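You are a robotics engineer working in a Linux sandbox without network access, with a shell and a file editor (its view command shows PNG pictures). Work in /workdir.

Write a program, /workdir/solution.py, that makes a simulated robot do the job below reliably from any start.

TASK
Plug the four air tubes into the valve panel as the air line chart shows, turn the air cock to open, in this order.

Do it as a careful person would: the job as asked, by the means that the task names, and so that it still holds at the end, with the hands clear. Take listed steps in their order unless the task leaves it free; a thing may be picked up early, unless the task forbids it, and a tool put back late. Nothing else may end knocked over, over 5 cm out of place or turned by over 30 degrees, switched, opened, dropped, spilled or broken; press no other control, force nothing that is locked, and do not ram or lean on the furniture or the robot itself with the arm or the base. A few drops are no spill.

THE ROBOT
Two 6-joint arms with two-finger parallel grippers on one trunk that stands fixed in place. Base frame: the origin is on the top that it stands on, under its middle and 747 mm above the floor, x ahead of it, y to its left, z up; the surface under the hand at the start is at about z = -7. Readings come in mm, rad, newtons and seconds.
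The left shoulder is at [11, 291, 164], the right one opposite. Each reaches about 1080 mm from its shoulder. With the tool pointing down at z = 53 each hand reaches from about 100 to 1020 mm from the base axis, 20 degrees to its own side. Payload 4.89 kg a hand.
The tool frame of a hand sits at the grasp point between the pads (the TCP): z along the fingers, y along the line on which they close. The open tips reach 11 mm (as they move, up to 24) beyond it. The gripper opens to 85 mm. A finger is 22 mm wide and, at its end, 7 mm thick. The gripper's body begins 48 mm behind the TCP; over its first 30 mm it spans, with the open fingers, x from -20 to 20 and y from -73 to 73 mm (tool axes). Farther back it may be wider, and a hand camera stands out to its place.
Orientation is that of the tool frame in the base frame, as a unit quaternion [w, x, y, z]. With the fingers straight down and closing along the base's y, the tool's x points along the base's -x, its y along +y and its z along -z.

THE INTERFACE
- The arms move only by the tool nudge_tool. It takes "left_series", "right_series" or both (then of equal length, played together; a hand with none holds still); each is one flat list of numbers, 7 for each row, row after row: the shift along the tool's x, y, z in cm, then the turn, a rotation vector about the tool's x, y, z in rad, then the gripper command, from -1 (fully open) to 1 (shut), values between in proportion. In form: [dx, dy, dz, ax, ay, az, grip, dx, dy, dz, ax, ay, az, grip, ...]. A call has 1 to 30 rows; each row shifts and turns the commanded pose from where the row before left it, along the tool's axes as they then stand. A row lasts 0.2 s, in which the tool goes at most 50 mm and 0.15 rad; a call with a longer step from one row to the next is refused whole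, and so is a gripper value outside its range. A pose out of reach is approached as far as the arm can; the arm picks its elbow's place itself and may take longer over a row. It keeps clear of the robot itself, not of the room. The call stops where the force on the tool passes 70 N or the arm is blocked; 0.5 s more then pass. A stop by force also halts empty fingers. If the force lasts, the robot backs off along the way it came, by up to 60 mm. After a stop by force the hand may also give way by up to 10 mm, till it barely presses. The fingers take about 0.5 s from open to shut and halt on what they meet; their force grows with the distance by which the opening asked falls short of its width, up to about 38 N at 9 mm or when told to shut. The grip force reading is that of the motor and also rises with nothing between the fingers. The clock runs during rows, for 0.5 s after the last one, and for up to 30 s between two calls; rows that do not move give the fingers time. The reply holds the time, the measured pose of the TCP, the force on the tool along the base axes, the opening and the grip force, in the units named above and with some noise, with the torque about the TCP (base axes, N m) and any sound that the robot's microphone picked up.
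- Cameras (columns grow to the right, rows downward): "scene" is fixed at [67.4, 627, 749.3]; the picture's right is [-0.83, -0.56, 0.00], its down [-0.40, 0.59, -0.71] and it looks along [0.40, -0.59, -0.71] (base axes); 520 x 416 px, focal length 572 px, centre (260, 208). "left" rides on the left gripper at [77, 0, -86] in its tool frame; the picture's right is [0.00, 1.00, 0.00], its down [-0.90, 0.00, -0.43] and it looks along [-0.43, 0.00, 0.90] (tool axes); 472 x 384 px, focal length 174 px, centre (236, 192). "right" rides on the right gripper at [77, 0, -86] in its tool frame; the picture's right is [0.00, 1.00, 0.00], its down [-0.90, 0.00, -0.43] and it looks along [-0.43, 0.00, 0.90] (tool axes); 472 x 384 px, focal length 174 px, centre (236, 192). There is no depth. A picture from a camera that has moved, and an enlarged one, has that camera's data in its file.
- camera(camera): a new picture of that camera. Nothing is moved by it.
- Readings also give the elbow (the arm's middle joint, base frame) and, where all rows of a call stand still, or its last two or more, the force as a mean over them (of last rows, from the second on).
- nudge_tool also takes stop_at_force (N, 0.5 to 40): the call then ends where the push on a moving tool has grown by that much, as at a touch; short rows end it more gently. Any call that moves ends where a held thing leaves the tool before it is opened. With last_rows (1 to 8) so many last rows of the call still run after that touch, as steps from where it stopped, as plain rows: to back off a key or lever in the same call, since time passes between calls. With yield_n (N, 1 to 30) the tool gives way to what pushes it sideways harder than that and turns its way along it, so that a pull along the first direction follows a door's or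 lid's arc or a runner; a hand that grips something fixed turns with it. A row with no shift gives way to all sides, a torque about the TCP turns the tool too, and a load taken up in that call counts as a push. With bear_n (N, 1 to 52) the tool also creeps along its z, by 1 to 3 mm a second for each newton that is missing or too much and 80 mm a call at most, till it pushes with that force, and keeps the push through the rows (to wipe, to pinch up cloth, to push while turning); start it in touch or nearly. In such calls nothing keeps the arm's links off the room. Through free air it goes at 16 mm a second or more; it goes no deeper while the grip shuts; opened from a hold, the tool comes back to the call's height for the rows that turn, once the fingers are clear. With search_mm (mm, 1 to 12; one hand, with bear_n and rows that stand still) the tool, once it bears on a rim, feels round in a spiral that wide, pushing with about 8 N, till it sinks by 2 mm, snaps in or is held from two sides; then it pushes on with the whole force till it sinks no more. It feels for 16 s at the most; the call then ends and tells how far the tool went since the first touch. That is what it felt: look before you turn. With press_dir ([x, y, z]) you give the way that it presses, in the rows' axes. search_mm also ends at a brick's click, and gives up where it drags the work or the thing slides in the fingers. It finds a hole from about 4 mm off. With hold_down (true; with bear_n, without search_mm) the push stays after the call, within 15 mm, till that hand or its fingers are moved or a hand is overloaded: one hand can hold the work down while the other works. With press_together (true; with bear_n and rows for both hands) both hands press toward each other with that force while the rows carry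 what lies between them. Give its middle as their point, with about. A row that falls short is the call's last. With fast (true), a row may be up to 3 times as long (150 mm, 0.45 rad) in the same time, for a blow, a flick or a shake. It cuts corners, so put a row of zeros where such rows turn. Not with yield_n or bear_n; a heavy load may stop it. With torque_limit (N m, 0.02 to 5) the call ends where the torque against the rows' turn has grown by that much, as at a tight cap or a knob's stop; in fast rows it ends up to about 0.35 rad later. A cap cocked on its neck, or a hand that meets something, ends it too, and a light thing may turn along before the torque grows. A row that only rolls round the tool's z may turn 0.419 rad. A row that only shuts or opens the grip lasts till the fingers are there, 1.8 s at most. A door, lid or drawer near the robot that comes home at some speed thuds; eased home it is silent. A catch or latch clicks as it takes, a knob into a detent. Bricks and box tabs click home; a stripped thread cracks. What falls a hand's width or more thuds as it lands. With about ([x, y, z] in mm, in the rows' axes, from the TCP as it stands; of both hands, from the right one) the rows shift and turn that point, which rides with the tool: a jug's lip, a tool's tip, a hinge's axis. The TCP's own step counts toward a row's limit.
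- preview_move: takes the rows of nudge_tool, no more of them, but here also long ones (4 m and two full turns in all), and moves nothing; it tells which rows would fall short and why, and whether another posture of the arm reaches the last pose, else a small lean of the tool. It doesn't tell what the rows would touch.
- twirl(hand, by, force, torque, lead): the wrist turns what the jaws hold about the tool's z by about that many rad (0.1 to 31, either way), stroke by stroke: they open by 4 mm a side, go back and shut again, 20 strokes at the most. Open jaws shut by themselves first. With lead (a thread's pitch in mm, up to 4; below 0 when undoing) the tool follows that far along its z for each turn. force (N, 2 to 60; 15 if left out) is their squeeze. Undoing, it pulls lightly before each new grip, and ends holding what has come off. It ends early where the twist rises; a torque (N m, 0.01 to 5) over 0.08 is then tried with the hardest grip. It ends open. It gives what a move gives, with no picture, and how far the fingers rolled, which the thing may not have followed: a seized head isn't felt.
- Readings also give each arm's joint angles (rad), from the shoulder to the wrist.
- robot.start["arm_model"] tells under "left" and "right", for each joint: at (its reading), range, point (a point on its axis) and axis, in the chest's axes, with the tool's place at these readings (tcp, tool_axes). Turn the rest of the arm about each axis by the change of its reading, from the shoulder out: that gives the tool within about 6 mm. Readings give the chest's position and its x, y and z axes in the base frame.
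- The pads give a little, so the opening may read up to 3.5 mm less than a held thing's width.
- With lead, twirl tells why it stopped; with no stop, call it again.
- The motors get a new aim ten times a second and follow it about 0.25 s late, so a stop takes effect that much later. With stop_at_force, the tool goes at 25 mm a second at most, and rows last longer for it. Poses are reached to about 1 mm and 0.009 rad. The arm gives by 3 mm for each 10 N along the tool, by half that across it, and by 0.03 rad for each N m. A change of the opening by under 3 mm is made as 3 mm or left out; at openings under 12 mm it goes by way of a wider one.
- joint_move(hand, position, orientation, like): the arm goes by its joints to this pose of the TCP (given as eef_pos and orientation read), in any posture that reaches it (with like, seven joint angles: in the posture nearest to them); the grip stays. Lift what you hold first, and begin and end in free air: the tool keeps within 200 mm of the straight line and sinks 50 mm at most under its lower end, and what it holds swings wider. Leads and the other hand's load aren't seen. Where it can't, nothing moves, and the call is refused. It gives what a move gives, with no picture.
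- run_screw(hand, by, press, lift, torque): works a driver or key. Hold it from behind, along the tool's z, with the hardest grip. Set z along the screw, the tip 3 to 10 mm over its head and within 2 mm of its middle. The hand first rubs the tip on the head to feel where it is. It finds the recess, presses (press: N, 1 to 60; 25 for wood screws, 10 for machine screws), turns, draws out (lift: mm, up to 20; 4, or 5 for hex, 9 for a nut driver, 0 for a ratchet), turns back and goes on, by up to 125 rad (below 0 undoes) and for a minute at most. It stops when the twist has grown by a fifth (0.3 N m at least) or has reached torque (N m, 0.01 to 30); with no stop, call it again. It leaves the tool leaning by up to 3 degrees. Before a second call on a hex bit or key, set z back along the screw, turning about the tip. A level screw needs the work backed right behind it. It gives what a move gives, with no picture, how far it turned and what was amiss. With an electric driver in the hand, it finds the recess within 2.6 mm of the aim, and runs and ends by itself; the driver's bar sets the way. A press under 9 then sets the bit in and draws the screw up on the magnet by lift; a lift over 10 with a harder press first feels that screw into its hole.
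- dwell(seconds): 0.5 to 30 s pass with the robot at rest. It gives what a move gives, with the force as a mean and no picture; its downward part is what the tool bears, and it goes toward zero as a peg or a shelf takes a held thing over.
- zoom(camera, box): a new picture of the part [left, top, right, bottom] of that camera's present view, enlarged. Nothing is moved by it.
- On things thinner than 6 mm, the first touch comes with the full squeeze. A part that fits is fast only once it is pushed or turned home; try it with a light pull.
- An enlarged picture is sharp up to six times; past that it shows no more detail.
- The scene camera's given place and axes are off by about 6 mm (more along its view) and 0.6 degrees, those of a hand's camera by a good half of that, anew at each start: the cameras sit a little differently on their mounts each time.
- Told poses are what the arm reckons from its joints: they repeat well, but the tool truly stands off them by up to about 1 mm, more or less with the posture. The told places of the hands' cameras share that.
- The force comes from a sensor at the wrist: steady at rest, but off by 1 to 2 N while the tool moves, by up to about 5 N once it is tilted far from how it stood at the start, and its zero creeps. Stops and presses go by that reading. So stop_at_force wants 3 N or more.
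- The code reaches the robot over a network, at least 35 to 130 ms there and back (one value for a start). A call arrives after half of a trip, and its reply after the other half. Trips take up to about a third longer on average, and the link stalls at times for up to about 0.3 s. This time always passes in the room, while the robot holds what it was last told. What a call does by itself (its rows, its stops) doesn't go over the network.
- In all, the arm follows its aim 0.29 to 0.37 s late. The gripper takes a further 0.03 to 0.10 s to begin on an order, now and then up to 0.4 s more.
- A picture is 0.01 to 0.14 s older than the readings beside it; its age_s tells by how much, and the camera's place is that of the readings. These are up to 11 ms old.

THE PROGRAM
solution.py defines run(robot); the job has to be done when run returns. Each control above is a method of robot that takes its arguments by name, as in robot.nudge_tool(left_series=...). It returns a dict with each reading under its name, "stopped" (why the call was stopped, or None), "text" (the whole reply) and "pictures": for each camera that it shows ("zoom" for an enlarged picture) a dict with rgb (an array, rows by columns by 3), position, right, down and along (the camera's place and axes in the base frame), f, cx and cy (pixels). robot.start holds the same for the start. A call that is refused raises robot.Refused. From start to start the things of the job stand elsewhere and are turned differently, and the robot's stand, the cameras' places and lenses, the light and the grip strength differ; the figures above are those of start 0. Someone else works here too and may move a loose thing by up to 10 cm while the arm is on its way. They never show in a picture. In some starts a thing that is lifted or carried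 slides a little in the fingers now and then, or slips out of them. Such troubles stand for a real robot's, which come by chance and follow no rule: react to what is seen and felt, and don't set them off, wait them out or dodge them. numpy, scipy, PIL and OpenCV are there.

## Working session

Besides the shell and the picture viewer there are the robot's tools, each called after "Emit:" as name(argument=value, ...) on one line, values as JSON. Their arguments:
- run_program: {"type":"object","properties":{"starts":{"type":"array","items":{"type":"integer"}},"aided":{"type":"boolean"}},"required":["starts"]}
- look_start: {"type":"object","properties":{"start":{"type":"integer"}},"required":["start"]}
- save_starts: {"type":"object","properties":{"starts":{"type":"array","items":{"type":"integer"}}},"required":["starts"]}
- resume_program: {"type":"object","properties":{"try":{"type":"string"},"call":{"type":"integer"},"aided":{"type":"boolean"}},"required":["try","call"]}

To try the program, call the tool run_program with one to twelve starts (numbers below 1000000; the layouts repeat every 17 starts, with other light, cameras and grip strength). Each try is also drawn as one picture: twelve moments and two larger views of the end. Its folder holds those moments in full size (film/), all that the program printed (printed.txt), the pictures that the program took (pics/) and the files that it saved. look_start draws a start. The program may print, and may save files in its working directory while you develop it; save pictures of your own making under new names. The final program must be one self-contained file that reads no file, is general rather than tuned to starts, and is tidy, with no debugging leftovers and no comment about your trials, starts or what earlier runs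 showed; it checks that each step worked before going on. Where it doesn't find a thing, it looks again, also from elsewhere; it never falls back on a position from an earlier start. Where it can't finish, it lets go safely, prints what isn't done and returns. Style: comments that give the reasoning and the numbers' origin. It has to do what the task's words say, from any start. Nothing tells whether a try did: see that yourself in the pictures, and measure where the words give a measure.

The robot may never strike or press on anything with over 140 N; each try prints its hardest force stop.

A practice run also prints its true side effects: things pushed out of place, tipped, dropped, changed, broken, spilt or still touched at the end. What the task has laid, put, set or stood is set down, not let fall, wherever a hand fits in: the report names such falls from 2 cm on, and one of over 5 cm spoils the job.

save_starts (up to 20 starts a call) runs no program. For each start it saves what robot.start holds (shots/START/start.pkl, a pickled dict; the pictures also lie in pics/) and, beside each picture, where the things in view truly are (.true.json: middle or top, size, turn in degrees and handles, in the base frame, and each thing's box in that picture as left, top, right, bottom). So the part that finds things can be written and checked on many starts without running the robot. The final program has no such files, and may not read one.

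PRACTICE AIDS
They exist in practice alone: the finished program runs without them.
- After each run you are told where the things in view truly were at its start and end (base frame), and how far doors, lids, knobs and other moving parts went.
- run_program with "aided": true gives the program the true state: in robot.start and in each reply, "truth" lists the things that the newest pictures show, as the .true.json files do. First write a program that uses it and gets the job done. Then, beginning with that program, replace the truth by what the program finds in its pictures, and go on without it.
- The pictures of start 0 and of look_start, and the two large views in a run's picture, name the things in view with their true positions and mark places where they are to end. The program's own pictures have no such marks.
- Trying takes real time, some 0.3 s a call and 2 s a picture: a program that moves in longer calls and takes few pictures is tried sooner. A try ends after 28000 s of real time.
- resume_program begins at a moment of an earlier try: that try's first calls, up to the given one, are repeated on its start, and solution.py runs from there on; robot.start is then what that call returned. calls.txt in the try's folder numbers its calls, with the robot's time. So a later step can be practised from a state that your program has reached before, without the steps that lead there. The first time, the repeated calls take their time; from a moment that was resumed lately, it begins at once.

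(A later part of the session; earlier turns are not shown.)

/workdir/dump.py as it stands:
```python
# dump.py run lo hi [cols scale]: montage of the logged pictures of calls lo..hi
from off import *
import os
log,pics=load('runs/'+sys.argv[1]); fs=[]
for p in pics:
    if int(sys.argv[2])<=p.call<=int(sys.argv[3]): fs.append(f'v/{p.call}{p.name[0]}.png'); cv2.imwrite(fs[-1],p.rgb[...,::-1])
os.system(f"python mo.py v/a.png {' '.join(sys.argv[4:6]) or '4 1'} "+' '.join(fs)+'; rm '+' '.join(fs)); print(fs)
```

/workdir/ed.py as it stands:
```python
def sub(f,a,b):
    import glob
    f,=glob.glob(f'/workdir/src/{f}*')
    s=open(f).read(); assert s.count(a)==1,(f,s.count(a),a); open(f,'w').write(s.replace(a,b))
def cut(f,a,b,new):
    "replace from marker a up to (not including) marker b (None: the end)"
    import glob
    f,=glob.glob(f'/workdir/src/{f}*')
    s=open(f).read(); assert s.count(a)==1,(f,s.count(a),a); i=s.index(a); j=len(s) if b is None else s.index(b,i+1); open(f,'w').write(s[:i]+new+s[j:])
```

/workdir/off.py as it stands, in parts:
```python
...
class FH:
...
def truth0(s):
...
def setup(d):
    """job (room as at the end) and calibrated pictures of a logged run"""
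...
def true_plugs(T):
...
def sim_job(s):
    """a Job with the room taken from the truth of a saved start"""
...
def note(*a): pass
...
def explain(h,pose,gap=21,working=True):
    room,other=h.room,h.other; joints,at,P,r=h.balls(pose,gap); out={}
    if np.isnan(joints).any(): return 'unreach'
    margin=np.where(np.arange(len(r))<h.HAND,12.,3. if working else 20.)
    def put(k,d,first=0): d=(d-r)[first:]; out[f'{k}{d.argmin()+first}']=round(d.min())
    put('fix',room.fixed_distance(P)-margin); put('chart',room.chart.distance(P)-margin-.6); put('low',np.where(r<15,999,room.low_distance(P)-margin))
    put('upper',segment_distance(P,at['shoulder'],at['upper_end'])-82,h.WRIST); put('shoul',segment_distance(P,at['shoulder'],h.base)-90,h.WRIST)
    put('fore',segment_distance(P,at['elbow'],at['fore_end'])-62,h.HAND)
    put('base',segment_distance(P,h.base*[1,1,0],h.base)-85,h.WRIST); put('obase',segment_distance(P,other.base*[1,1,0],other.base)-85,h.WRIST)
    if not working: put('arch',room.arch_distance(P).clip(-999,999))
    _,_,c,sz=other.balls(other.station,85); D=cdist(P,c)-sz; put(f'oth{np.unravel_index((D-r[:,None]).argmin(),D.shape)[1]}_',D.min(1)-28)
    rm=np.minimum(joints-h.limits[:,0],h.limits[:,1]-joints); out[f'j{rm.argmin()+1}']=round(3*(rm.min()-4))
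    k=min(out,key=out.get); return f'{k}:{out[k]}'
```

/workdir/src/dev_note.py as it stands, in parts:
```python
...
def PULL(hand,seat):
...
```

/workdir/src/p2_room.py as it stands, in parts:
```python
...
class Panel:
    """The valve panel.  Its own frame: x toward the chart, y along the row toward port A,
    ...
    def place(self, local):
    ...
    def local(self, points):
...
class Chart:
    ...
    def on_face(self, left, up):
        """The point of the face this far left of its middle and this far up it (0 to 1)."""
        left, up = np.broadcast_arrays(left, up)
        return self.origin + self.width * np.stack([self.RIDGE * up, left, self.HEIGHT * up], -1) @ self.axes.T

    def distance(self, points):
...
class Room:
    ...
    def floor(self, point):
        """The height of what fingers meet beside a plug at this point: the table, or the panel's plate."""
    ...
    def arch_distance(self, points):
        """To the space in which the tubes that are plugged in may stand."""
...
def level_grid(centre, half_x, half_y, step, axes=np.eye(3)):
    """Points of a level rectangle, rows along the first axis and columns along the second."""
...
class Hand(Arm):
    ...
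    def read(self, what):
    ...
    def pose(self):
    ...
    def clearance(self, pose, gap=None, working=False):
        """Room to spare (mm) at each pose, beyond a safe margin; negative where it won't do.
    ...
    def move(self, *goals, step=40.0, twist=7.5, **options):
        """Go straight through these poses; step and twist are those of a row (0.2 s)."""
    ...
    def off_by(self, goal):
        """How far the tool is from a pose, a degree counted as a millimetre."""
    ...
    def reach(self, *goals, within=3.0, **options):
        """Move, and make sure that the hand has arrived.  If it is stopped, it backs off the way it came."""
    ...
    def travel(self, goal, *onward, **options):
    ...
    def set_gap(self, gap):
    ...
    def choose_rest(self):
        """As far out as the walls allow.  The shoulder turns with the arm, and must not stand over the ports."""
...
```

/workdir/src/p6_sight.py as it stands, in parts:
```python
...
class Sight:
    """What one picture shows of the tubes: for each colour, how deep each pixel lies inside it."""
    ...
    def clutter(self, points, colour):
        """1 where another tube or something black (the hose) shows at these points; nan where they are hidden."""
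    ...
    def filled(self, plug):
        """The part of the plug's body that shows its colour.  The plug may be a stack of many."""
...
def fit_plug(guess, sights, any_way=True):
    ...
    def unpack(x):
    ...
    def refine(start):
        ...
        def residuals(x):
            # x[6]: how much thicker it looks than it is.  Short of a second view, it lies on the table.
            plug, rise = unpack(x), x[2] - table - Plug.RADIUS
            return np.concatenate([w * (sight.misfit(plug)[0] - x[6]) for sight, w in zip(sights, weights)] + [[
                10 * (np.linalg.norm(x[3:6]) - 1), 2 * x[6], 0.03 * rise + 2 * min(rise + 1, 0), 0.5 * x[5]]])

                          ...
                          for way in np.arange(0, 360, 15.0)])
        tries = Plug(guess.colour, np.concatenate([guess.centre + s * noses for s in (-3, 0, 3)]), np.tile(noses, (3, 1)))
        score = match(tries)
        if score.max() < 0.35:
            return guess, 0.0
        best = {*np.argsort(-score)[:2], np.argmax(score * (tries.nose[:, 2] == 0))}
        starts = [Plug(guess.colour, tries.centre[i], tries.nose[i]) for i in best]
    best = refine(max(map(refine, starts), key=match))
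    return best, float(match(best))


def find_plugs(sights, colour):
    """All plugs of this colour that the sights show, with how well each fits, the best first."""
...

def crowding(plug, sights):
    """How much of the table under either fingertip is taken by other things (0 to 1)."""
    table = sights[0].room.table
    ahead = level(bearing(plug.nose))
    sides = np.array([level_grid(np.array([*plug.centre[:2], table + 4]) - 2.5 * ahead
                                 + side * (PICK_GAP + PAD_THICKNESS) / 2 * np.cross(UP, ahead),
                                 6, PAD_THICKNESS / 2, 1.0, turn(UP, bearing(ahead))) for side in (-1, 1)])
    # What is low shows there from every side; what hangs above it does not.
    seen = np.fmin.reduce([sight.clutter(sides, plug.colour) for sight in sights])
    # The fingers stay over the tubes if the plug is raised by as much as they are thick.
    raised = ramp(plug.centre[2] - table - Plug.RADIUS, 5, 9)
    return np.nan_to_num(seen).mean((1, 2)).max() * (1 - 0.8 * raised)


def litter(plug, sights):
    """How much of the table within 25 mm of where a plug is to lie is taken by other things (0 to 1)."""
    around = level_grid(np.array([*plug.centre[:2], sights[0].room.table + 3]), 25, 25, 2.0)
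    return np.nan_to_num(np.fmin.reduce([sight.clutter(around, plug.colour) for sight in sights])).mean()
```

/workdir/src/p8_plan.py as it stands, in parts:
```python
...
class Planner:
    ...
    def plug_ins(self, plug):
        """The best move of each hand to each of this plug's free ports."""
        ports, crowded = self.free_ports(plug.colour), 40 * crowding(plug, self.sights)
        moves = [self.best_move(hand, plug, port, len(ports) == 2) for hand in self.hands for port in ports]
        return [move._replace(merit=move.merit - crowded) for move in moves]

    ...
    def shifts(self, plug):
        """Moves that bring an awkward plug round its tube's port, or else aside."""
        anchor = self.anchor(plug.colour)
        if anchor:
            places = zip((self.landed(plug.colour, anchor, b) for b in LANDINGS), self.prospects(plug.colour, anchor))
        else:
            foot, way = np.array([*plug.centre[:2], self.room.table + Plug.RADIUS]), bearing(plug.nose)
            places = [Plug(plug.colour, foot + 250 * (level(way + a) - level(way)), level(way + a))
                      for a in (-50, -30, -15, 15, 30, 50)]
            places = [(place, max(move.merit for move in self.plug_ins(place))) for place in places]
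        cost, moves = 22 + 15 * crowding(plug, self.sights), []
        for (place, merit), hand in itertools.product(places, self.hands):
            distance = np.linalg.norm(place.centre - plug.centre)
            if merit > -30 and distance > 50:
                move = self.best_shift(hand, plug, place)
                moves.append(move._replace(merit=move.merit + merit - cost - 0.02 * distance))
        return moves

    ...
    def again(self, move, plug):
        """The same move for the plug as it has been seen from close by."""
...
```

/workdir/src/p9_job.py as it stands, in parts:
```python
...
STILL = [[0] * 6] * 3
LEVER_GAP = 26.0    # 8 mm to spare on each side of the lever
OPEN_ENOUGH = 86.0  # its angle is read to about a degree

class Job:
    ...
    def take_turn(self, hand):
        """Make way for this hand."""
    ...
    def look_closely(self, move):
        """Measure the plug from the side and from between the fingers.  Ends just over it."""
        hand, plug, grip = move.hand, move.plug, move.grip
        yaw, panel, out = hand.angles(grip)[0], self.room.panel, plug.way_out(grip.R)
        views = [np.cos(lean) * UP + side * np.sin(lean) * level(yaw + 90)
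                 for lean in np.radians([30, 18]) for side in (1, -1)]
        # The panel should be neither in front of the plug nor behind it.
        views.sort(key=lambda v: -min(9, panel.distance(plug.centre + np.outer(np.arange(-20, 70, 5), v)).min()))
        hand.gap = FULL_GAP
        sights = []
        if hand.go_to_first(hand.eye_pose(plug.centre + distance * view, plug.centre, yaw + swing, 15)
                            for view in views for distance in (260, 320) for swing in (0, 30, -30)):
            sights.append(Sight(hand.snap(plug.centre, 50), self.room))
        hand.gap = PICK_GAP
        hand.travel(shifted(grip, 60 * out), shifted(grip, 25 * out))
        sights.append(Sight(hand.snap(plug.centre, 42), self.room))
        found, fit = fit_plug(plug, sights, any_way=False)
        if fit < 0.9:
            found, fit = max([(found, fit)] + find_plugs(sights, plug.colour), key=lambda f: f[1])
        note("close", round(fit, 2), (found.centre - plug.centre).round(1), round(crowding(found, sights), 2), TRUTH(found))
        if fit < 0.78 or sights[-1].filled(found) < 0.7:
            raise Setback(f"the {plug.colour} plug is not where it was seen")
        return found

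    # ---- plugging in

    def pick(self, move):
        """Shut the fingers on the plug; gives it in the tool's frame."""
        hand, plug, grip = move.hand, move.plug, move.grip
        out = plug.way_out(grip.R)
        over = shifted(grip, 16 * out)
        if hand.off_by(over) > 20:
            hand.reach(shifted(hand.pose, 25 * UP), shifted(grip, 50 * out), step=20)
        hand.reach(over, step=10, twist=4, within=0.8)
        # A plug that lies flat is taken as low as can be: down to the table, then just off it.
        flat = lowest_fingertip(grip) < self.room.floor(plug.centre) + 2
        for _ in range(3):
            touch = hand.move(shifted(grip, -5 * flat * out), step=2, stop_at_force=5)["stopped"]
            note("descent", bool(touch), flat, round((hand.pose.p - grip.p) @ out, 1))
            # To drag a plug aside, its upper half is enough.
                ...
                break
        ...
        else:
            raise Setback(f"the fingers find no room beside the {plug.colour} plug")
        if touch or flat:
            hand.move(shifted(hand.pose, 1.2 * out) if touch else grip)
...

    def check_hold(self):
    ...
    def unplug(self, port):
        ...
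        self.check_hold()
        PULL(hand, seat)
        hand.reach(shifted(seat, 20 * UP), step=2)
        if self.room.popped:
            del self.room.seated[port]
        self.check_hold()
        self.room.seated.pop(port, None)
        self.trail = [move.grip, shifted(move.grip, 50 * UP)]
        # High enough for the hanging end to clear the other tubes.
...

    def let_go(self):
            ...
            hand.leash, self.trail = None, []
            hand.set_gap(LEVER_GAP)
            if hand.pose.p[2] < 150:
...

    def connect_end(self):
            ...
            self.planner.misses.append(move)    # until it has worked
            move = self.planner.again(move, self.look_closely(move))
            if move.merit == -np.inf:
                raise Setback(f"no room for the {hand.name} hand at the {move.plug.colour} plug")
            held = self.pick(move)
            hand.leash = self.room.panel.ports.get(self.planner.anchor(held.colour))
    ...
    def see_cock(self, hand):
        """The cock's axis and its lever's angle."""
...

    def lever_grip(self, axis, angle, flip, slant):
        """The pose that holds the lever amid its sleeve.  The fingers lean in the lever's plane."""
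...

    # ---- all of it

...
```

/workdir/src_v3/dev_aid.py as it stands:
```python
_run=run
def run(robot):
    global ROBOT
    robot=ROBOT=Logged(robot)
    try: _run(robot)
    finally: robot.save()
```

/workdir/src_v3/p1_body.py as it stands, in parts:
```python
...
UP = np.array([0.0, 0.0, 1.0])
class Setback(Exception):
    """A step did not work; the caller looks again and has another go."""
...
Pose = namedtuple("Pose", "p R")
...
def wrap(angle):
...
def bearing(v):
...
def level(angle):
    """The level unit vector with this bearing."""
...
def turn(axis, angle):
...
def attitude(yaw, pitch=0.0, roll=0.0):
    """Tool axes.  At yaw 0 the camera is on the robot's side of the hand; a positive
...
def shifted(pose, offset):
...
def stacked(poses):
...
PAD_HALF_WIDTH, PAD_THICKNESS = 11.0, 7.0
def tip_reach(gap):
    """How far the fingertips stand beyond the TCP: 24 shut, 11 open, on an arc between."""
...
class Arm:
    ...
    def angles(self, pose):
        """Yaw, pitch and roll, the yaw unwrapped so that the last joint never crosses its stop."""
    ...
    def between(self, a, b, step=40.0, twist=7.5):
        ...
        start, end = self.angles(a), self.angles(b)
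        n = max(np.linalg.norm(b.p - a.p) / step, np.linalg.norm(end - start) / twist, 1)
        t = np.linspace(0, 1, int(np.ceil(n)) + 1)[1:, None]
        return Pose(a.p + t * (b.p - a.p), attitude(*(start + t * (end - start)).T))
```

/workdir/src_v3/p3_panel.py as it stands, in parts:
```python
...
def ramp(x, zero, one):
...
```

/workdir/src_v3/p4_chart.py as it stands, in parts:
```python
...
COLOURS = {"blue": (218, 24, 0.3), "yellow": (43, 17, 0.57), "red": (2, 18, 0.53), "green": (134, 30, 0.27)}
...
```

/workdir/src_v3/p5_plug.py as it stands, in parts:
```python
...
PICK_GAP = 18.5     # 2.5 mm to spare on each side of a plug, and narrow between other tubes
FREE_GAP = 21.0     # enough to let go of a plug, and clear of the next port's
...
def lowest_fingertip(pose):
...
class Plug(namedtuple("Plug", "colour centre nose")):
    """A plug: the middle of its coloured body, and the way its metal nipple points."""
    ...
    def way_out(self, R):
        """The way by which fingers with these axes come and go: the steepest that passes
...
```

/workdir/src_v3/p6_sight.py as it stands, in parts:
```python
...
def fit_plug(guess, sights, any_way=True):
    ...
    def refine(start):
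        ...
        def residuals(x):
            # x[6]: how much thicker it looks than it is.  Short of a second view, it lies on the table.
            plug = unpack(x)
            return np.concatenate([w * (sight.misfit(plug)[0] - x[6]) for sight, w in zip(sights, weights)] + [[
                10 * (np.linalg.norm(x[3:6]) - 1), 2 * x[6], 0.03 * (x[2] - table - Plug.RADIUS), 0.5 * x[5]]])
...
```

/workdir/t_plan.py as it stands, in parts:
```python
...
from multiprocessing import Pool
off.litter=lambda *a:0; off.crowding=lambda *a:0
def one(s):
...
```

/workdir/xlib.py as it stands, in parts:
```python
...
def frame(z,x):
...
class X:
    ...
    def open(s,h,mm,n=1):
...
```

```bash
cd /workdir && cat > t_ck.py <<'E'
from off import *
from collections import Counter
for s in map(int,sys.argv[1:] or range(17)):
    job,plugs=sim_job(s); room=job.room
    for hand in job.hands: hand.choose_rest()
    room.seated={p:o for o in COLOURS for p in job.wiring[o]}; axis=room.panel.place(Panel.COCK); out=[]
    for hand, slant, flip in itertools.product(job.hands[::-1], (0, 15, 30, -15, 42), (0, 1)):
        poses = [job.lever_grip(axis, a, flip, slant) for a in np.linspace(0, 93, 12)]
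        sweep = abs(hand.angles(poses[-1])[0] - hand.angles(poses[0])[0])
        poses += [shifted(poses[i], 60 * UP) for i in (0, -1)]
        c=hand.clearance(stacked(poses), LEVER_GAP, True)
        if sweep<150: out.append((round(c.min()),hand.name[0],slant,flip,int(c.argmin()),explain(hand,poses[c.argmin()],26)))
    print(s,axis.round(),*[' '.join(map(str,o))+' |' for o in sorted(out,reverse=True)[:5]])
E
python - <<'E'
s=open('/workdir/off.py').read()
s=s.replace("    if not working: put('arch',room.arch_distance(P).clip(-999,999))","    ix=np.arange(len(r)); put('arch',room.arch_distance(P).clip(-999,999)-np.select([ix<h.ELBOW,np.tile(not working,len(r)),ix<h.HAND,r>21],[-999,25,5,-15],-999))")
open('/workdir/off.py','w').write(s)
E
python t_ck.py
```

```text
0 [ 291. -228.   37.] 25 r 15 0 5 low45:25 | 25 l 15 1 5 low35:25 | 12 r 0 0 4 j3:12 | 7 l 0 1 2 oth0_24:7 | -1 r 30 0 11 arch21:-1 |
1 [ 230. -240.   44.] -23 r 42 0 11 arch21:-23 | -25 r 30 0 13 fix7:-25 | -29 l 30 1 13 oth0_36:-29 | -38 l 15 1 13 oth0_36:-38 | -52 r 15 0 13 fix7:-52 |
2 [ 284. -212.   41.] 25 r 15 0 5 low45:25 | 24 l 15 1 13 oth0_36:24 | 16 r 0 0 5 j3:16 | 6 l 0 1 2 oth0_24:6 | -1 r 30 0 11 arch21:-1 |
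3 [ 307. -200.   42.] 26 l 0 1 4 low35:26 | 25 r 15 0 6 low45:25 | 25 r 0 0 3 j3:25 | 25 l 15 1 5 low35:25 | -1 r 30 0 11 arch21:-1 |
4 [ 323. -171.   39.] 26 r 0 0 4 low45:26 | 26 l 0 1 4 low35:26 | 26 l 0 0 4 low45:26 | 25 r 15 0 5 low45:25 | 25 l 15 1 5 low35:25 |
5 [ 287. -231.   43.] 25 r 15 0 5 low45:25 | 20 l 15 1 13 oth0_36:20 | 4 r 0 0 12 fix7:4 | 3 l 0 1 2 oth0_23:3 | -1 r 30 0 11 arch21:-1 |
6 [ 231. -227.   37.] 11 r 15 0 1 shoul25:11 | -1 r 30 0 11 arch21:-1 | -17 r 0 0 3 shoul25:-17 | -23 r 42 0 11 arch21:-23 | -26 l 30 1 13 oth0_36:-26 |
7 [ 234. -185.   43.] 17 l 15 1 13 oth0_36:17 | 1 l 0 1 3 oth0_23:1 | -2 r 30 0 13 fix7:-2 | -21 l 30 1 11 arch17:-21 | -21 l 30 0 11 arch17:-21 |
8 [ 289. -203.   39.] 25 r 15 0 5 low45:25 | 25 l 15 1 6 low35:25 | 21 l 0 1 3 oth0_24:21 | 2 r 0 0 12 fix7:2 | -1 r 30 0 11 arch21:-1 |
9 [ 293. -248.   38.] 25 r 15 0 5 low45:25 | 25 l 15 1 5 low35:25 | 9 r 0 0 3 j3:9 | 4 l 0 1 0 oth0_24:4 | -1 r 30 0 11 arch21:-1 |
10 [ 266. -157.   35.] 26 l 0 1 5 low35:26 | 25 r 15 0 5 low45:25 | 25 l 15 1 5 low35:25 | 24 r 0 0 5 j3:24 | 10 l 15 0 2 oth0_25:10 |
11 [ 300. -223.   46.] 25 r 15 0 6 low45:25 | 25 l 15 1 6 low35:25 | 19 r 15 1 0 j6:19 | 19 r 0 1 1 j3:19 | 19 r 0 0 1 j3:19 |
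12 [ 304. -150.   36.] 26 r 0 0 4 low45:26 | 26 l 0 1 5 low35:26 | 25 r 15 0 5 low45:25 | 25 l 15 1 5 low35:25 | 25 l 15 0 5 low45:25 |
13 [ 297. -162.   38.] 26 l 0 1 4 low35:26 | 25 r 15 0 5 low45:25 | 25 l 15 1 5 low35:25 | 25 l 15 0 5 low45:25 | 23 l -15 1 2 oth0_21:23 |
14 [ 227. -247.   37.] -1 r 30 0 13 fix7:-1 | -13 r 15 0 13 fix7:-13 | -23 r 42 0 11 arch21:-23 | -36 l 30 1 13 oth0_36:-36 | -43 l 15 1 13 oth0_36:-43 |
15 [ 264. -227.   36.] 24 r 15 0 11 j3:24 | 3 r 0 0 4 upper17:3 | 3 l 15 1 13 oth0_36:3 | -1 r 30 0 11 arch21:-1 | -18 l 0 1 1 oth0_24:-18 |
16 [ 293. -197.   42.] 26 l 0 1 5 low35:26 | 25 r 15 0 6 low45:25 | 25 l 15 1 5 low35:25 | 8 r 0 0 12 fix7:8 | -1 r 30 0 11 arch21:-1 |
```

```bash
cd /workdir && python rep.py 023_start14 full | grep -E "seen|next|SETB" | cut -c1-200; python rep.py 023_start16 full | grep -E "seen|next|SETB|close" | sed -n 16,44p| cut -c1-170
```

```text
    58 seen [('b', 133, -297, 4), ('b', 150, 94, 13), ('y', 255, -307, 18), ('y', 221, 42, 28), ('r', 223, -119, 13), ('r', 259, 267, 13), ('g', 179, -233, 9), ('g', 224, 152
    58 next blue -6 right 1 swing -35.0 lay 30.0 slant 37 
    121 seen [('b', 77, -178, 7), ('b', 139, 198, 41), ('y', 254, -307, 19), ('r', 221, -119, 14), ('r', 257, 265, 21), ('g', 178, -234, 9), ('g', 222, 151, 50)]
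    121 next red -3 left D swing 35.0 lay -30.0 slant 45 
    187 seen [('b', 76, -179, -1), ('b', 139, 198, 12), ('y', 251, -308, 21), ('r', 182, 197, 5), ('r', 230, -182, 0), ('g', 177, -234, 4), ('g', 225, 151, 9)]
    187 next blue -5 left C swing 45.0 lay -20.0 slant 37 
    223 seen [('b', 162, 43, 13)]
    223 next blue -5 left 1 swing 15.0 lay None slant 30 landed r 221 b 47 (lay -20.0) nose -0 tilt 13 z 2
    248 seen [('y', 251, -309, 22), ('r', 230, -183, 2), ('r', 182, 197, 5), ('g', 177, -234, 4), ('g', 224, 152, 11)]
    248 next red -27 left ~ swing None lay None slant 15 
    270 seen [('y', 251, -312, 20), ('y', 210, 45, 1), ('r', 168, -175, 2), ('g', 180, -236, 4), ('g', 228, 153, 9)]
    270 next green -24 left ~ swing None lay None slant 15 
    292 seen [('y', 251, -312, 22), ('y', 209, 45, -4), ('r', 167, -175, 3), ('r', 189, 207, 2), ('g', 179, -232, 8), ('g', 291, 144, 8)]
    292 next green -4 right B swing -35.0 lay 40.0 slant 30 
    325 seen [('g', 188, 355, 23)]
    325 next green -1 right 4 swing -25.0 lay None slant 45 landed r 296 b 53 (lay 40.0) nose 24 tilt 23 z 3
    350 seen [('y', 253, -312, 18), ('r', 170, -174, 4), ('r', 191, 209, 2)]
    350 next red -26 left ~ swing None lay None slant 15 
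    374 seen [('y', 251, -313, 21), ('r', 111, -156, 0)]
    374 next yellow -1 right A swing -35.0 lay 30.0 slant 45 
    395 SETBACK the yellow plug did not click into port A
    416 seen [('y', 250, -308, 19), ('y', 152, 52, 22), ('r', 115, -156, -31)]
    416 next yellow -1 right A swing -35.0 lay 30.0 slant 45 
    449 seen []
    449 SETBACK no loose plug was found where a hand can take it
    457 seen [('y', 75, 434, 54)]
    457 next yellow -28 left ~ swing None lay None slant 45 landed r 253 b 75 (lay 30.0) nose 27 tilt 54 z 6
    481 seen [('y', 120, 458, 43)]
    481 next yellow -2 right 2 swing -25.0 lay None slant 45 landed r 291 b 68 (lay None) nose 28 tilt 43 z 12
    507 seen [('r', 198, 218, 3), ('r', 114, -157, -2)]
    507 next red -26 left ~ swing None lay None slant 15 
    532 seen [('r', 178, -174, -3), ('r', 196, 209, 2)]
    532 next red -29 left ~ swing None lay None slant 15 
    554 seen [('r', 179, -213, 5), ('r', 244, 163, 2)]
    554 next red -6 right 3 swing -35.0 lay 30.0 slant 37 
    587 seen [('r', 199, 170, 25)]
    587 next red 0 right D swing -25.0 lay None slant 45 landed r 274 b 43 (lay 30.0) nose -32 tilt 25 z 6
    606 SETBACK neither hand has room to turn the air cock
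    606 SETBACK neither hand has room to turn the air cock
    606 SETBACK neither hand has room to turn the air cock
    606 SETBACK neither hand has room to turn the air cock
    282 seen [('y', 196, 433, 7)]
    282 next yellow -1 left 2 swing -5.0 lay None slant 45 landed r 297 b 53 (lay -20.0) nose 61 tilt 7 z 5
    288 close 1.0 [0.2 2.2 2.1] 0.0 err 1.2 dz -0.5 ang 2
    309 seen [('b', 76, 236, 2), ('b', 95, -168, 3), ('r', 88, -296, -7), ('r', 77, 110, -1)]
    309 next blue -21 right 1 swing -35.0 lay 30.0 slant 37 
    317 close 1.0 [ 2.3 -0.2  1.7] 0.69 err 0.9 dz -0.4 ang 2
    330 SETBACK the fingers find no room beside the blue plug
    336 seen [('b', 97, -168, 4), ('b', 473, -638, 20), ('r', 89, -293, -8)]
    336 next red -29 left ~ swing None lay None slant -30 
    344 close 0.99 [-0.6 -1.4 -9.5] 0.0 err 1.6 dz 0.4 ang 2
    361 seen [('b', 118, -163, 6), ('b', 76, 234, 17), ('r', 153, -280, 1), ('r', 75, 112, 10)]
    361 next blue -2 right 1 swing -35.0 lay 30.0 slant 37 
    369 close 1.0 [ 0.9  0.3 -0.6] 0.45 err 1.0 dz -0.1 ang 2
    383 SETBACK the fingers find no room beside the blue plug
    393 seen [('b', 119, -162, 4), ('b', 77, 234, 5), ('r', 154, -279, 0), ('r', 77, 110, 0)]
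    393 next blue -27 left ~ swing None lay None slant 15 
    401 close 1.0 [-1.1  1.5 -0.7] 0.0 err 1.7 dz 1.2 ang 1
    417 seen [('b', 141, 213, 1), ('b', 122, -175, 5), ('r', 152, -280, 0), ('r', 80, 112, -1)]
    417 next blue -2 right 1 swing -35.0 lay 30.0 slant 37 
    425 close 1.0 [ 1.3 -0.1  0.6] 0.51 err 0.6 dz -0.1 ang 2
    438 SETBACK the fingers find no room beside the blue plug
    448 seen [('b', 142, 214, 2), ('b', 124, -175, 7), ('r', 153, -280, 9), ('r', 80, 113, 1)]
    448 next red -3 right 3 swing -35.0 lay 30.0 slant 45 
    454 close 1.0 [ 0.2 -0.8  0.1] 0.0 err 0.8 dz 0.5 ang 4
    479 seen [('r', 151, 253, 36)]
    479 next red 0 left D swing -25.0 lay None slant 45 landed r 301 b 61 (lay 30.0) nose 73 tilt 36 z 12
    487 close 0.94 [-1.  -0.4  2.7] 0.0 err 1.2 dz -0.4 ang 4
    506 seen [('b', 140, 216, 1), ('b', 121, -180, -7)]
    506 next blue -11 left C swing 35.0 lay -40.0 slant 30 
```

```bash
cd /workdir && cat > t_why.py <<'E'
from off import *
import off
d,call=sys.argv[1],int(sys.argv[2]); log,pics,job=setup(d); room=job.room; P=room.panel; Q=job.planner
T=true_plugs([p for p in pics if p.call<=call][-1].truth)
for p in T:
    for n,at in P.ports.items():
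        if np.linalg.norm(p.centre-at-10*UP)<6: room.seated[n]=p.colour
Q.sights=[Sight(p,room) for p in pics if p.call<=call][-4:]; print(room.seated)
for c in sys.argv[3:]:
  for plug,fit in find_plugs(Q.sights,c):
    print(c,P.local(plug.centre).round(),'nose',round(wrap(bearing(plug.nose)-P.yaw)),'fit',round(fit,2),'crowd',round(crowding(plug,Q.sights),2),[(m.hand.name[0],m.port,round(max(m.merit,-99))) for m in Q.plug_ins(plug)])
    grips,raised=plug.grips(room.floor(plug.centre))
    for h in job.hands:
        print('   ',h.name[0],[min((explain(h,shifted(g,d*plug.way_out(g.R)),18.5) for d in (0,30,60)),key=lambda s:int(s.split(':')[1]) if ':' in s else -999) for g in list(map(Pose,*grips))[:5]],raised[:5].round(1))
for port in [k for k in Q.known if isinstance(k,str)]: print(port,Q.known[port].round().astype(int))
E
python t_why.py 023_start14 507 red; python t_why.py 023_start14 532 red | head -7; python t_why.py 023_start16 361 blue | head -8; python dump.py 023_start16 366 369 2 1
```

```text
{'1': 'blue', 'C': 'blue', 'A': 'yellow', '2': 'yellow', '4': 'green', 'B': 'green'}
red [198. 218. -51.] nose 53 fit 1.0 crowd 0.0 [('l', None, -99), ('l', None, -99), ('r', None, -99), ('r', None, -99)]
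    l ['arch17:-51', 'arch17:-28', 'arch16:-72', 'arch17:-11', 'arch17:8'] [6.2 5.9 6.3 5.8 5.7]
    r ['arch16:-21', 'j6:-16', 'arch16:-30', 'j6:-15', 'j6:-15'] [6.2 5.9 6.3 5.8 5.7]
red [ 114. -157.  -50.] nose -111 fit 0.98 crowd 0.0 [('l', None, -99), ('l', None, -99), ('r', None, -99), ('r', None, -99)]
    l ['arch17:12', 'arch17:10', 'arch17:17', 'arch17:13', 'arch17:19'] [5.6 5.7 5.5 5.8 5.8]
    r ['low46:27', 'low46:31', 'low46:24', 'low46:35', 'low45:37'] [5.6 5.7 5.5 5.8 5.8]
3 [-42 -33 -23 -13  -5  -2  -1  -1  -3  -6 -10 -13 -14 -12  -8  -5  -2  -1
  -1  -1  -3  -7 -12 -19 -27]
D [-23 -13  -7  -4  -3  -3  -2  -2  -3  -6 -13 -22 -29 -29 -23 -15  -7  -3
  -1  -1  -4  -9 -18 -29 -39]
{'1': 'blue', 'C': 'blue', 'A': 'yellow', '2': 'yellow', '4': 'green', 'B': 'green'}
red [ 178. -174.  -48.] nose -95 fit 1.0 crowd 0.0 [('l', None, -99), ('l', None, -99), ('r', None, -99), ('r', None, -99)]
    l ['low35:29', 'arch17:28', 'low17:19', 'arch17:29', 'arch17:36'] [3.7 3.9 3.5 4.  4.1]
    r ['low35:29', 'low35:34', 'low35:24', 'low35:38', 'low35:41'] [3.7 3.9 3.5 4.  4.1]
red [196. 209. -49.] nose 54 fit 0.99 crowd 0.0 [('l', None, -99), ('l', None, -99), ('r', None, -99), ('r', None, -99)]
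    l ['arch17:-50', 'arch17:-28', 'arch16:-72', 'arch17:-11', 'arch17:6'] [4.  3.9 4.1 3.8 3.8]
    r ['arch16:-24', 'j6:-19', 'arch16:-32', 'j6:-19', 'j6:-19'] [4.  3.9 4.1 3.8 3.8]
{'A': 'yellow', '2': 'yellow', '4': 'green', 'B': 'green'}
blue [ 118. -163.  -44.] nose -69 fit 0.99 crowd 0.0 [('l', '1', -16), ('l', 'C', -16), ('r', '1', -2), ('r', 'C', -4)]
    l ['arch17:-74', 'arch17:-47', 'arch16:-75', 'arch17:-20', 'arch17:6'] [0 0 0 0 0]
    r ['arch20:2', 'arch20:18', 'arch18:-11', 'low45:27', 'low45:30'] [0 0 0 0 0]
blue [ 76. 234. -44.] nose 84 fit 0.9 crowd 0.0 [('l', '1', -7), ('l', 'C', -4), ('r', '1', -4), ('r', 'C', -5)]
    l ['arch21:2', 'arch21:5', 'arch21:-1', 'arch21:9', 'arch21:15'] [3.8 2.6 4.7 2.  1.6]
    r ['arch17:-31', 'arch17:-3', 'arch17:-64', 'arch21:9', 'arch21:15'] [3.8 2.6 4.7 2.  1.6]
blue [ 73.  80. -30.] nose -140 fit 0.82 crowd 0.02 [('l', '1', -9), ('l', 'C', -6), ('r', '1', -6), ('r', 'C', -8)]
['v/366r.png', 'v/369r.png']
```

View /workdir/v/a.png

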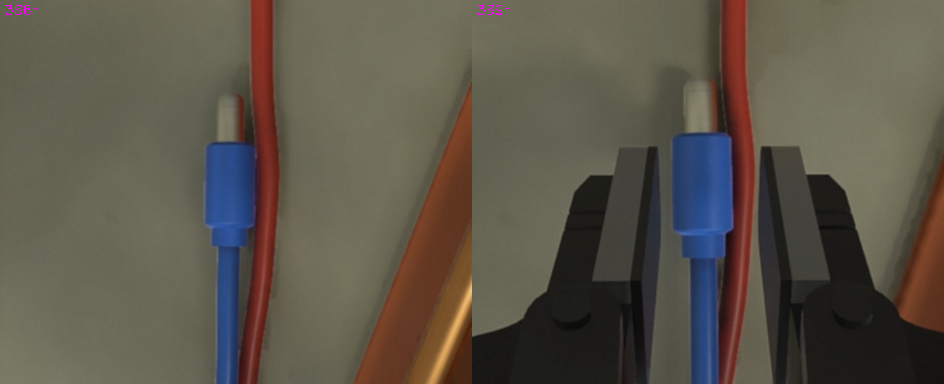

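```bash
cd /workdir && cat src/p7_cock.py && python - <<'E'
from ed import *
cut('p9','    def lever_grip(','    # ---- all of it','''    def lever_push(self, axis, angle, R, apart=0.0):
        """The pose in which shut fingers with these axes stand this far behind the lever's sleeve."""
        way = self.room.panel.yaw + angle
        onward = level(way - 90)
        # The fingers' four edges, where they pass the sleeve's upper and lower side.
        tips = list(itertools.product((-PAD_HALF_WIDTH, PAD_HALF_WIDTH), (-PAD_THICKNESS, PAD_THICKNESS), [tip_reach(0)])) @ R.T
        height = tips[:, 2].max() + LEVER_HALF
        edges = np.concatenate([tips + np.outer((height + dz - tips[:, 2]) / R[2, 2], R[:, 2])
                                for dz in (-LEVER_HALF, LEVER_HALF)])
        middle = edges.mean(0)
        return Pose(axis - 47 * level(way) - (((edges - middle) @ onward).max() + LEVER_HALF + apart) * onward - middle, R)

    def best_lever_push(self, axis, angle):
        """The hand, and its attitude, with room all the way round; after a setback, another."""
        leans = sorted(itertools.product((0, 15, -15, 30, -30), repeat=2), key=np.linalg.norm)
        ways = [(hand, attitude(self.room.panel.yaw + yaw, *lean)) for hand in self.hands[::-1]
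                for lean in leans for yaw in (0, 90, -90, 180, 45, -45, 135, -135)]
        spare = []
        for hand, R in ways:
            poses = [self.lever_push(axis, a, R, apart) for a in np.linspace(angle, 100, 5) for apart in (10, 0)]
            spare.append(hand.clearance(stacked(poses + [shifted(q, 40 * UP) for q in poses]), 0, True).min())
        order = [i for i in np.argsort(-np.minimum(spare, 15), kind="stable") if spare[i] > 0]
        note("cock", len(order), order[:3], np.round(max(spare)))
        if not order:
            raise Setback("neither hand has room to turn the air cock")
        return ways[order[self.failures % len(order)]]

    def open_cock(self):
        """Push the lever round with shut fingers: so near the shoulder, a hand has no room to turn with it."""
        hand, _ = self.best_lever_push(self.room.panel.place(Panel.COCK), 0)
        axis, angle = self.see_cock(self.take_turn(hand))
        if angle < OPEN_ENOUGH:
            hand, R = self.best_lever_push(axis, angle)
            behind = self.lever_push(axis, angle, R, 8)
            self.take_turn(hand).gap = 0
            hand.travel(shifted(behind, 40 * UP))
            hand.reach(behind, step=5, stop_at_force=8)
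            # The arm gives under a stiff lever, so it is led on until the force tells of the stop at 90.
            late = max(angle, 78)
            for low, high, stop in ((angle, late, {}), (late, 105, dict(stop_at_force=12 + 9 * self.failures))):
                r = hand.move(*(self.lever_push(axis, a, R) for a in np.arange(low, high + 1, 3)), step=4, **stop)
                note("NOTE turn", hand.read("force"), (r["stopped"] or "")[:40], r.get("heard"), [t.get("turned_to", t) for t in r.get("truth", []) if t["name"] == "air cock"])
            hand.reach(self.lever_push(axis, 90, R, 8), shifted(self.lever_push(axis, 90, R, 8), 40 * UP), step=10)
            angle = self.see_cock(hand)[1]
        note("angle", angle)
        if angle < OPEN_ENOUGH:
            raise Setback(f"the air cock stands at {angle:.0f} of 90 degrees")
        self.cock_open = True

''')
sub('p9','''LEVER_GAP = 26.0    # 8 mm to spare on each side of the lever
''','''LEVER_HALF = 4.5    # half the thickness of the lever's sleeve
''')
sub('p9','hand.set_gap(LEVER_GAP)','hand.set_gap(FREE_GAP + 5)')
E
cat > t_ck.py <<'E'
from off import *
import off,time
off.note=print
for s in map(int,sys.argv[1:] or range(17)):
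    job,plugs=sim_job(s); room=job.room
    for hand in job.hands: hand.choose_rest()
    room.seated={p:o for o in COLOURS for p in job.wiring[o]}; axis=room.panel.place(Panel.COCK); t=time.time()
    h,R=job.best_lever_push(axis,0); a=h.angles(job.lever_push(axis,0,R)); print('   ',s,h.name,(a-[room.panel.yaw,0,0]).round(),round(time.time()-t,1))
print([t for t in truth0(1) if t['name']=='air cock'])
E
python t_ck.py | paste - -
```

```text
# --------------------------------------------------------------------------- finding the air cock

def find_cock(picture, panel):
    """From a picture taken right above it: the cock's axis, at the lever's height, and the
    lever's angle (0 is shut, across the pipe; 90 is open).  None if they don't show."""
    step = 0.4
    grid = level_grid(panel.place(Panel.COCK) + 5 * UP, 22, 22, step)
    hue, saturation, _ = hue_and_saturation(picture.rgb)
    # The head of the axis is a grey disc, 14 across, amid brass and orange.
    grey = ramp(picture.sample(saturation, grid, 1.0), 0.6, 0.4).astype(np.float32)
    radius = np.linalg.norm(level_grid(np.zeros(3), 10, 10, step), axis=-1)
    disc, around = radius < 6.5, (radius > 7.5) & (radius < 10)
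    match = cv2.matchTemplate(grey, (disc / disc.sum() - around / around.sum()).astype(np.float32), cv2.TM_CCORR)
    if match.max() < 0.4:
        return None
    head = grid[tuple(np.add(np.unravel_index(match.argmax(), match.shape), len(radius) // 2))]
    # The red sleeve differs little from the plate, but does so along both of its straight edges.
    angles = np.arange(-15, 105.1, 0.5)
    way, across = level(panel.yaw + 180 + angles)[:, None], level(panel.yaw + 270 + angles)[:, None]
    middle = head + way * np.linspace(*Panel.LEVER, 24)[:, None]
    rgb = cv2.GaussianBlur(picture.rgb.astype(np.float32), (0, 0), 1.0)
    red = (ramp(np.abs(wrap(hue - 6)), 22, 14) * ramp(saturation, 0.42, 0.55)).astype(np.float32)
    edges = []
    for side in (-1, 1):
        inner, outer = (picture.sample(rgb, middle + side * aside * across) for aside in (3.3, 6.2))
        contrast = np.linalg.norm(inner - outer, axis=-1) / np.linalg.norm(inner + outer + 1, axis=-1)
        edges.append(np.minimum(contrast, 0.08) * picture.sample(red, middle + side * 2.5 * across))
    score = ndimage.uniform_filter1d(np.minimum(*edges).mean(1), 5)
    if score.max() < 0.035:
        return None
    best = score > 0.9 * score.max()
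    return head - 5 * UP, float(np.median(angles[best]))
cock 67 [np.int64(9), np.int64(12), np.int64(23)] 28.0	    0 right [90.  0. 15.] 1.2
cock 10 [np.int64(140), np.int64(144), np.int64(155)] 9.0	    1 right [45. 30. 15.] 1.3
cock 68 [np.int64(1), np.int64(9), np.int64(12)] 28.0	    2 right [90.  0.  0.] 1.3
cock 106 [np.int64(0), np.int64(1), np.int64(4)] 28.0	    3 right [0. 0. 0.] 1.3
cock 125 [np.int64(0), np.int64(1), np.int64(4)] 28.0	    4 right [0. 0. 0.] 1.2
cock 57 [np.int64(9), np.int64(12), np.int64(23)] 28.0	    5 right [90.  0. 15.] 1.2
cock 18 [np.int64(9), np.int64(44), np.int64(62)] 20.0	    6 right [90. -0. 15.] 1.3
cock 46 [np.int64(88), np.int64(235), np.int64(271)] 19.0	    7 right [ 0. 30.  0.] 1.3
cock 76 [np.int64(9), np.int64(12), np.int64(23)] 28.0	    8 right [90.  0. 15.] 1.3
cock 72 [np.int64(9), np.int64(12), np.int64(23)] 28.0	    9 right [90. -0. 15.] 1.3
cock 101 [np.int64(0), np.int64(1), np.int64(4)] 28.0	    10 right [0. 0. 0.] 1.2
cock 104 [np.int64(0), np.int64(1), np.int64(3)] 28.0	    11 right [0. 0. 0.] 1.2
cock 130 [np.int64(0), np.int64(1), np.int64(4)] 28.0	    12 right [0. 0. 0.] 1.2
cock 122 [np.int64(0), np.int64(1), np.int64(4)] 28.0	    13 right [0. 0. 0.] 1.2
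cock 11 [np.int64(71), np.int64(140), np.int64(167)] 17.0	    14 right [-135.  -15.  -15.] 1.2
cock 49 [np.int64(9), np.int64(12), np.int64(23)] 22.0	    15 right [90.  0. 15.] 1.2
cock 87 [np.int64(9), np.int64(12), np.int64(23)] 28.0	    16 right [90. -0. 15.] 1.2
[{'name': 'air cock', 'centre': [201.0, -233.0, 44.0], 'handles': [[187.0, -230.0, 44.0]], 'moves': 'turns', 'axis': [0.0, 0.0, 1.0], 'pivot': [230.0, -240.0, 44.0], 'now': 0.0, 'shut_open': [0.0, 90.0]}]	
```

```bash
cd /workdir && python - <<'E'
from ed import *
sub('p1','''        n = max(np.linalg.norm(b.p - a.p) / step, np.linalg.norm(end - start) / twist, 1)
''','''        change, roll = end - start, np.radians(max(abs(start[2]), abs(end[2])))
        # In a rolled hand, yaw and pitch partly add up.
        turned = np.sqrt(change @ change + 2 * abs(change[0] * change[1]) * np.sin(roll))
        n = max(np.linalg.norm(b.p - a.p) / step, turned / twist, 1)
''')
sub('p6','''0.03 * rise + 2 * min(rise + 1, 0), 0.5''','''0.03 * (x[2] - lowest), 0.5''')
sub('p6','''            plug, rise = unpack(x), x[2] - table - Plug.RADIUS
''','''            plug = unpack(x)
''')
sub('p6','''(0 to 1)."""
    table = sights[0].room.table

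    def match''','''(0 to 1)."""
    lowest = sights[0].room.table + Plug.RADIUS

    def match''')
sub('p6','''    return best, float(match(best))
''','''    # The depth is the least certain, and the plug cannot lie in the table.
    view = np.mean([sight.picture.at for sight in sights if sight.filled(best) > 0.5] or [sights[-1].picture.at], 0) - best.centre
    return best._replace(centre=best.centre + view / view[2] * max(lowest - best.centre[2], 0)), float(match(best))
''')
cut('p6','def crowding(','def litter(','''def crowding(plug, sights):
    """How much of the table under the fingertips is taken by other things (0 to 1), right and left of the plug."""
    table = sights[0].room.table
    ahead = level(bearing(plug.nose))
    sides = np.array([level_grid(np.array([*plug.centre[:2], table + 4]) - 4 * ahead + side * 12 * np.cross(UP, ahead),
                                 6, 5, 1.0, turn(UP, bearing(ahead))) for side in (-1, 1)])
    # What is low shows there from every side; what hangs above it does not.
    seen = np.fmin.reduce([sight.clutter(sides, plug.colour).mean((1, 2)) for sight in sights])
    # The fingers stay over the tubes if the plug is raised by as much as they are thick.
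    raised = ramp(plug.centre[2] - table - Plug.RADIUS, 5, 9)
    return np.nan_to_num(seen) * (1 - 0.8 * raised)


''')
sub('p8','40 * crowding(plug, self.sights)','30 * crowding(plug, self.sights).sum()')
sub('p8','22 + 15 * crowding(plug, self.sights)','22 + 15 * crowding(plug, self.sights).sum()')
sub('p9','round(crowding(found, sights), 2)','crowding(found, sights).round(2)')
sub('p9','''is not where it was seen")
        return found
''','''is not where it was seen")
        return found, crowding(found, sights)
''')
sub('p9','''"""Measure the plug from the side and from between the fingers.  Ends just over it."""''','''"""Measure the plug, and its crowding, from the side and from between the fingers.  Ends just over it."""''')
sub('p9','''            move = self.planner.again(move, self.look_closely(move))
''','''            plug, crowded = self.look_closely(move)
            move = self.planner.again(move, plug)
''')
sub('p9','held = self.pick(move)','held = self.pick(move, crowded)')
cut('p9','    def pick(self, move):','''        if touch or flat:''','''    def pick(self, move, crowded):
        """Shut the fingers on the plug; gives it in the tool's frame."""
        hand, plug, grip = move.hand, move.plug, move.grip
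        out = plug.way_out(grip.R)
        over = shifted(grip, 16 * out)
        if hand.off_by(over) > 20:
            hand.reach(shifted(hand.pose, 25 * UP), shifted(grip, 50 * out), step=20)
        hand.reach(over, step=10, twist=4, within=0.8)
        # A plug that lies flat is taken as low as can be: down to the table, then just off it.
        flat = lowest_fingertip(grip) < self.room.floor(plug.centre) + 2
        aside = 11 * level(bearing(plug.nose) + (90 if crowded[0] > crowded[1] else -90))
        for attempt in range(4):
            touch = hand.move(shifted(grip, -5 * flat * out), step=2, stop_at_force=5)["stopped"]
            note("descent", bool(touch), flat, round((hand.pose.p - grip.p) @ out, 1))
            # To drag a plug aside, its upper half is enough.
            short = (hand.pose.p - grip.p) @ out
            if not touch or short < (7.0 if move.place else 2.2):
                break
            if attempt % 2 == 0 and short < 9 and np.ptp(crowded) > 0.1:
                # A finger stands on a tube beside the plug.  From just over that, it nudges the plug away.
                hand.move(*(shifted(grip, max(short + 1, 5.5) * out + part * aside) for part in (0, 1.25, 1)), step=4)
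                grip, plug = shifted(grip, aside), plug._replace(centre=plug.centre + aside)
            else:
                # It stands on something thicker, which opening sweeps aside.
                hand.set_gap(PICK_GAP + 22)
                hand.reach(shifted(grip, 16 * out), step=10)
                hand.set_gap(PICK_GAP)
        else:
            raise Setback(f"the fingers find no room beside the {plug.colour} plug")
''')
sub('p9','''        PULL(hand, seat)
        hand.reach(shifted(seat, 20 * UP), step=2)
        if self.room.popped:
            del self.room.seated[port]
        self.check_hold()
        self.room.seated.pop(port, None)
''','''        hand.reach(shifted(seat, 20 * UP), step=2)
        if self.room.popped or hand.opening > 11.5:
            del self.room.seated[port]
        self.room.popped = False
        self.check_hold()
''')
sub('p9','t.get("turned_to", t)','t["now"]')
E
sed -i 's/off.crowding=lambda \*a:0/off.crowding=lambda *a:np.zeros(2)/' t_plan.py
./build.sh src/dev_log.py src/dev_note.py src/dev_aid.py; python t_calls.py 023_start14 382 396 yellow;  python t_calls.py 023_start14 200 213 blue; python t_calls.py 023_start16 518 550 blue | grep -v zoom
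```

```text
382 zoom r 0 [ 248 -307    1] [116  24   0] op 18.4 F [1 1 0]   None ('y', 209, 48, -46) ('y', 251, -314, -43)
383 nudge r 1 [ 247 -307   -4] [117  25   0] op 18.4 F [0 1 0]   577.1 ('y', 209, 48, -46) ('y', 251, -314, -43)
384 nudge r 9 [ 247 -307  -20] [117  25   0] op 18.4 F [0 0 0]   579.6 ('y', 209, 48, -46) ('y', 251, -314, -43)
385 nudge r 1 [ 247 -307  -21] [117  25   0] op 13.5 F [0 0 0]   580.6 ('y', 209, 48, -46) ('y', 251, -314, -44)
386 nudge r 4 [ 247 -307   30] [117  25   0] op 13.5 F [ 0  1 -1]   582.1 ('y', 205, 44, -46) ('y', 251, -314, 7)
388 nudge r 9 [ 177 -168  335] [118   0   0] op 13.5 F [ 0  0 -1]   584.7 ('y', 78, -53, 20) ('y', 176, -166, 311)
390 nudge r 14 [139 244 287] [149 -60  28] op 13.5 F [ 2 -1 -1]   588.3 ('y', 85, 453, 67) ('y', 118, 251, 279)
391 nudge r 9 [138 243  85] [149 -60  28] op 13.5 F [ 1 -1  0]   590.7 ('y', 81, 448, -40) ('y', 116, 251, 76)
393 nudge r 5 [ 92 132  67] [145 -45   0] op 13.5 F [1 1 0]   592.5 ('y', 56, 433, -45) ('y', 77, 143, 52)
394 nudge r 7 [ 27 179  43] [145 -45   0] op 13.5 F [ 2 -1  0]   594.6 ('y', 47, 451, -46) ('y', 11, 189, 28)
395 nudge r 3 [ 27 172  20] [147 -54   1] op 13.5 F [2 0 3]  stopped in row 3 (right hand): it sank a 603.1 ('y', 47, 458, -46) ('y', 12, 182, 12)
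200 nudge l 4 [141 187  23] [-79  46   0] op 13.5 F [0 0 0]   296.2 ('b', 75, -178, -46) ('b', 138, 202, 4)
202 nudge l 9 [168  44 336] [-79   0   0] op 13.5 F [1 0 0]   298.8 ('b', 88, -140, 57) ('b', 168, 40, 313)
204 nudge l 13 [ 137 -172  285] [-149  -60  -29] op 13.5 F [2 0 2]   302.3 ('b', 39, -88, 51) ('b', 116, -179, 277)
205 nudge l 8 [ 137 -172   86] [-149  -60  -29] op 13.5 F [2 0 3]   304.6 ('b', 118, -37, -33) ('b', 116, -180, 78)
207 nudge l 5 [ 91 -62  67] [-145  -45    0] op 13.5 F [2 0 2]   306.7 ('b', 116, -24, -45) ('b', 76, -73, 53)
208 nudge l 7 [  26 -109   44] [-145  -46    0] op 13.5 F [2 0 2]   308.7 ('b', 152, 24, -45) ('b', 10, -119, 30)
209 nudge l 1 [  26 -108   43] [-145  -45    0] op 13.5 F [2 0 3]   309.6 ('b', 160, 37, -45) ('b', 10, -120, 29)
210 nudge l 3 [  28 -106   16] [-146  -54    0] op 13.5 F [2 1 4] snap stopped in row 3 (left hand): it sank an 315.5 ('b', 163, 44, -45) ('b', 12, -117, 10)
211 nudge l 1 [  28 -106   16] [-146  -54    0] op 21.3 F [2 0 3]   316.6 ('b', 163, 44, -45) ('b', 12, -117, 10)
212 nudge l 6 [ 91 -62  67] [-145  -45    0] op 21.3 F [1 0 2]   318.4 ('b', 163, 44, -45) ('b', 12, -117, 10)
519 nudge l 9 [ 66  70 349] [-116  -15    0] op 13.2 F [-1  0  0]   845.0 ('b', 64, 65, 325) ('b', -1, -129, 59)
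521 nudge l 10 [ 131 -190  296] [-148  -70  -31] op 13.2 F [ 0 -1  1]   847.9 ('b', 108, -197, 287) ('b', 252, -357, 51)
522 nudge l 9 [ 131 -190   90] [-147  -69  -31] op 13.2 F [ 0 -1  1]   850.4 ('b', 108, -198, 81) ('b', 218, -356, -33)
524 nudge l 6 [ 96 -58  68] [-145  -60    0] op 13.2 F [ 0 -1  1]   852.5 ('b', 78, -71, 54) ('b', 206, -347, -37)
525 nudge l 7 [  30 -105   44] [-145  -60    0] op 13.2 F [ 0 -1  1]   854.8 ('b', 12, -118, 30) ('b', 201, -353, -37)
526 nudge l 1 [  28 -106   44] [-145  -60    0] op 13.2 F [ 0 -1  1]   855.7 ('b', 11, -118, 30) ('b', 201, -353, -37)
527 nudge l 3 [  30 -104   20] [-146  -69    0] op 13.2 F [ 1 -1  2] snap stopped in row 3 (left hand): it sank an 862.4 ('b', 12, -117, 11) ('b', 199, -356, -38)
528 nudge l 1 [  30 -104   19] [-146  -69    0] op 20.8 F [ 0 -1  2]   863.6 ('b', 12, -117, 11) ('b', 199, -356, -38)
529 nudge l 6 [ 96 -58  69] [-145  -60    0] op 20.8 F [ 0 -1  1]   865.5 ('b', 12, -117, 11) ('b', 199, -356, -38)
531 nudge l 22 [ 281 -111  278] [ 0 11  0] op 85.2 F [-1  0  0]   870.8 ('b', 12, -117, 11) ('b', 199, -356, -38)
535 nudge l 6 [195 111 318] [ 0 -4  0] op 85.2 F [-2  0  1]   873.2 ('b', 12, -117, 11) ('b', 199, -356, -38)
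539 nudge l 29 [ 112 -399   99] [-210   14  -30] op 85.2 F [-3  1  0]   880.8 ('b', 12, -117, 11) ('b', 199, -356, -38)
542 nudge l 6 [ 196 -355   13] [-210   11    0] op 19.2 F [-2  0  1]   883.0 ('b', 12, -117, 11) ('b', 199, -356, -38)
544 nudge l 2 [ 197 -355    1] [-209   10    0] op 19.2 F [-2  0  1]   884.6 ('b', 12, -117, 11) ('b', 199, -356, -38)
545 nudge l 1 [ 199 -355    2] [-209   10    0] op 19.2 F [-2  1  1]   885.5 ('b', 12, -117, 11) ('b', 199, -356, -38)
546 nudge l 8 [ 197 -354  -14] [-209   10    0] op 19.2 F [-2  1  1]   887.9 ('b', 12, -117, 11) ('b', 199, -356, -38)
547 nudge l 1 [ 197 -355  -14] [-209   10    0] op 13.2 F [-2  1  0]   889.0 ('b', 12, -117, 11) ('b', 199, -356, -38)
548 nudge l 4 [ 197 -355   37] [-209   10    0] op 13.2 F [-2  0  1]   890.5 ('b', 12, -117, 11) ('b', 199, -356, 13)
550 nudge l 18 [97 78 69] [-165  -45    0] op 13.2 F [ 0 -1  1]   895.0 ('b', 12, -117, 11) ('b', 79, 73, 54)
```

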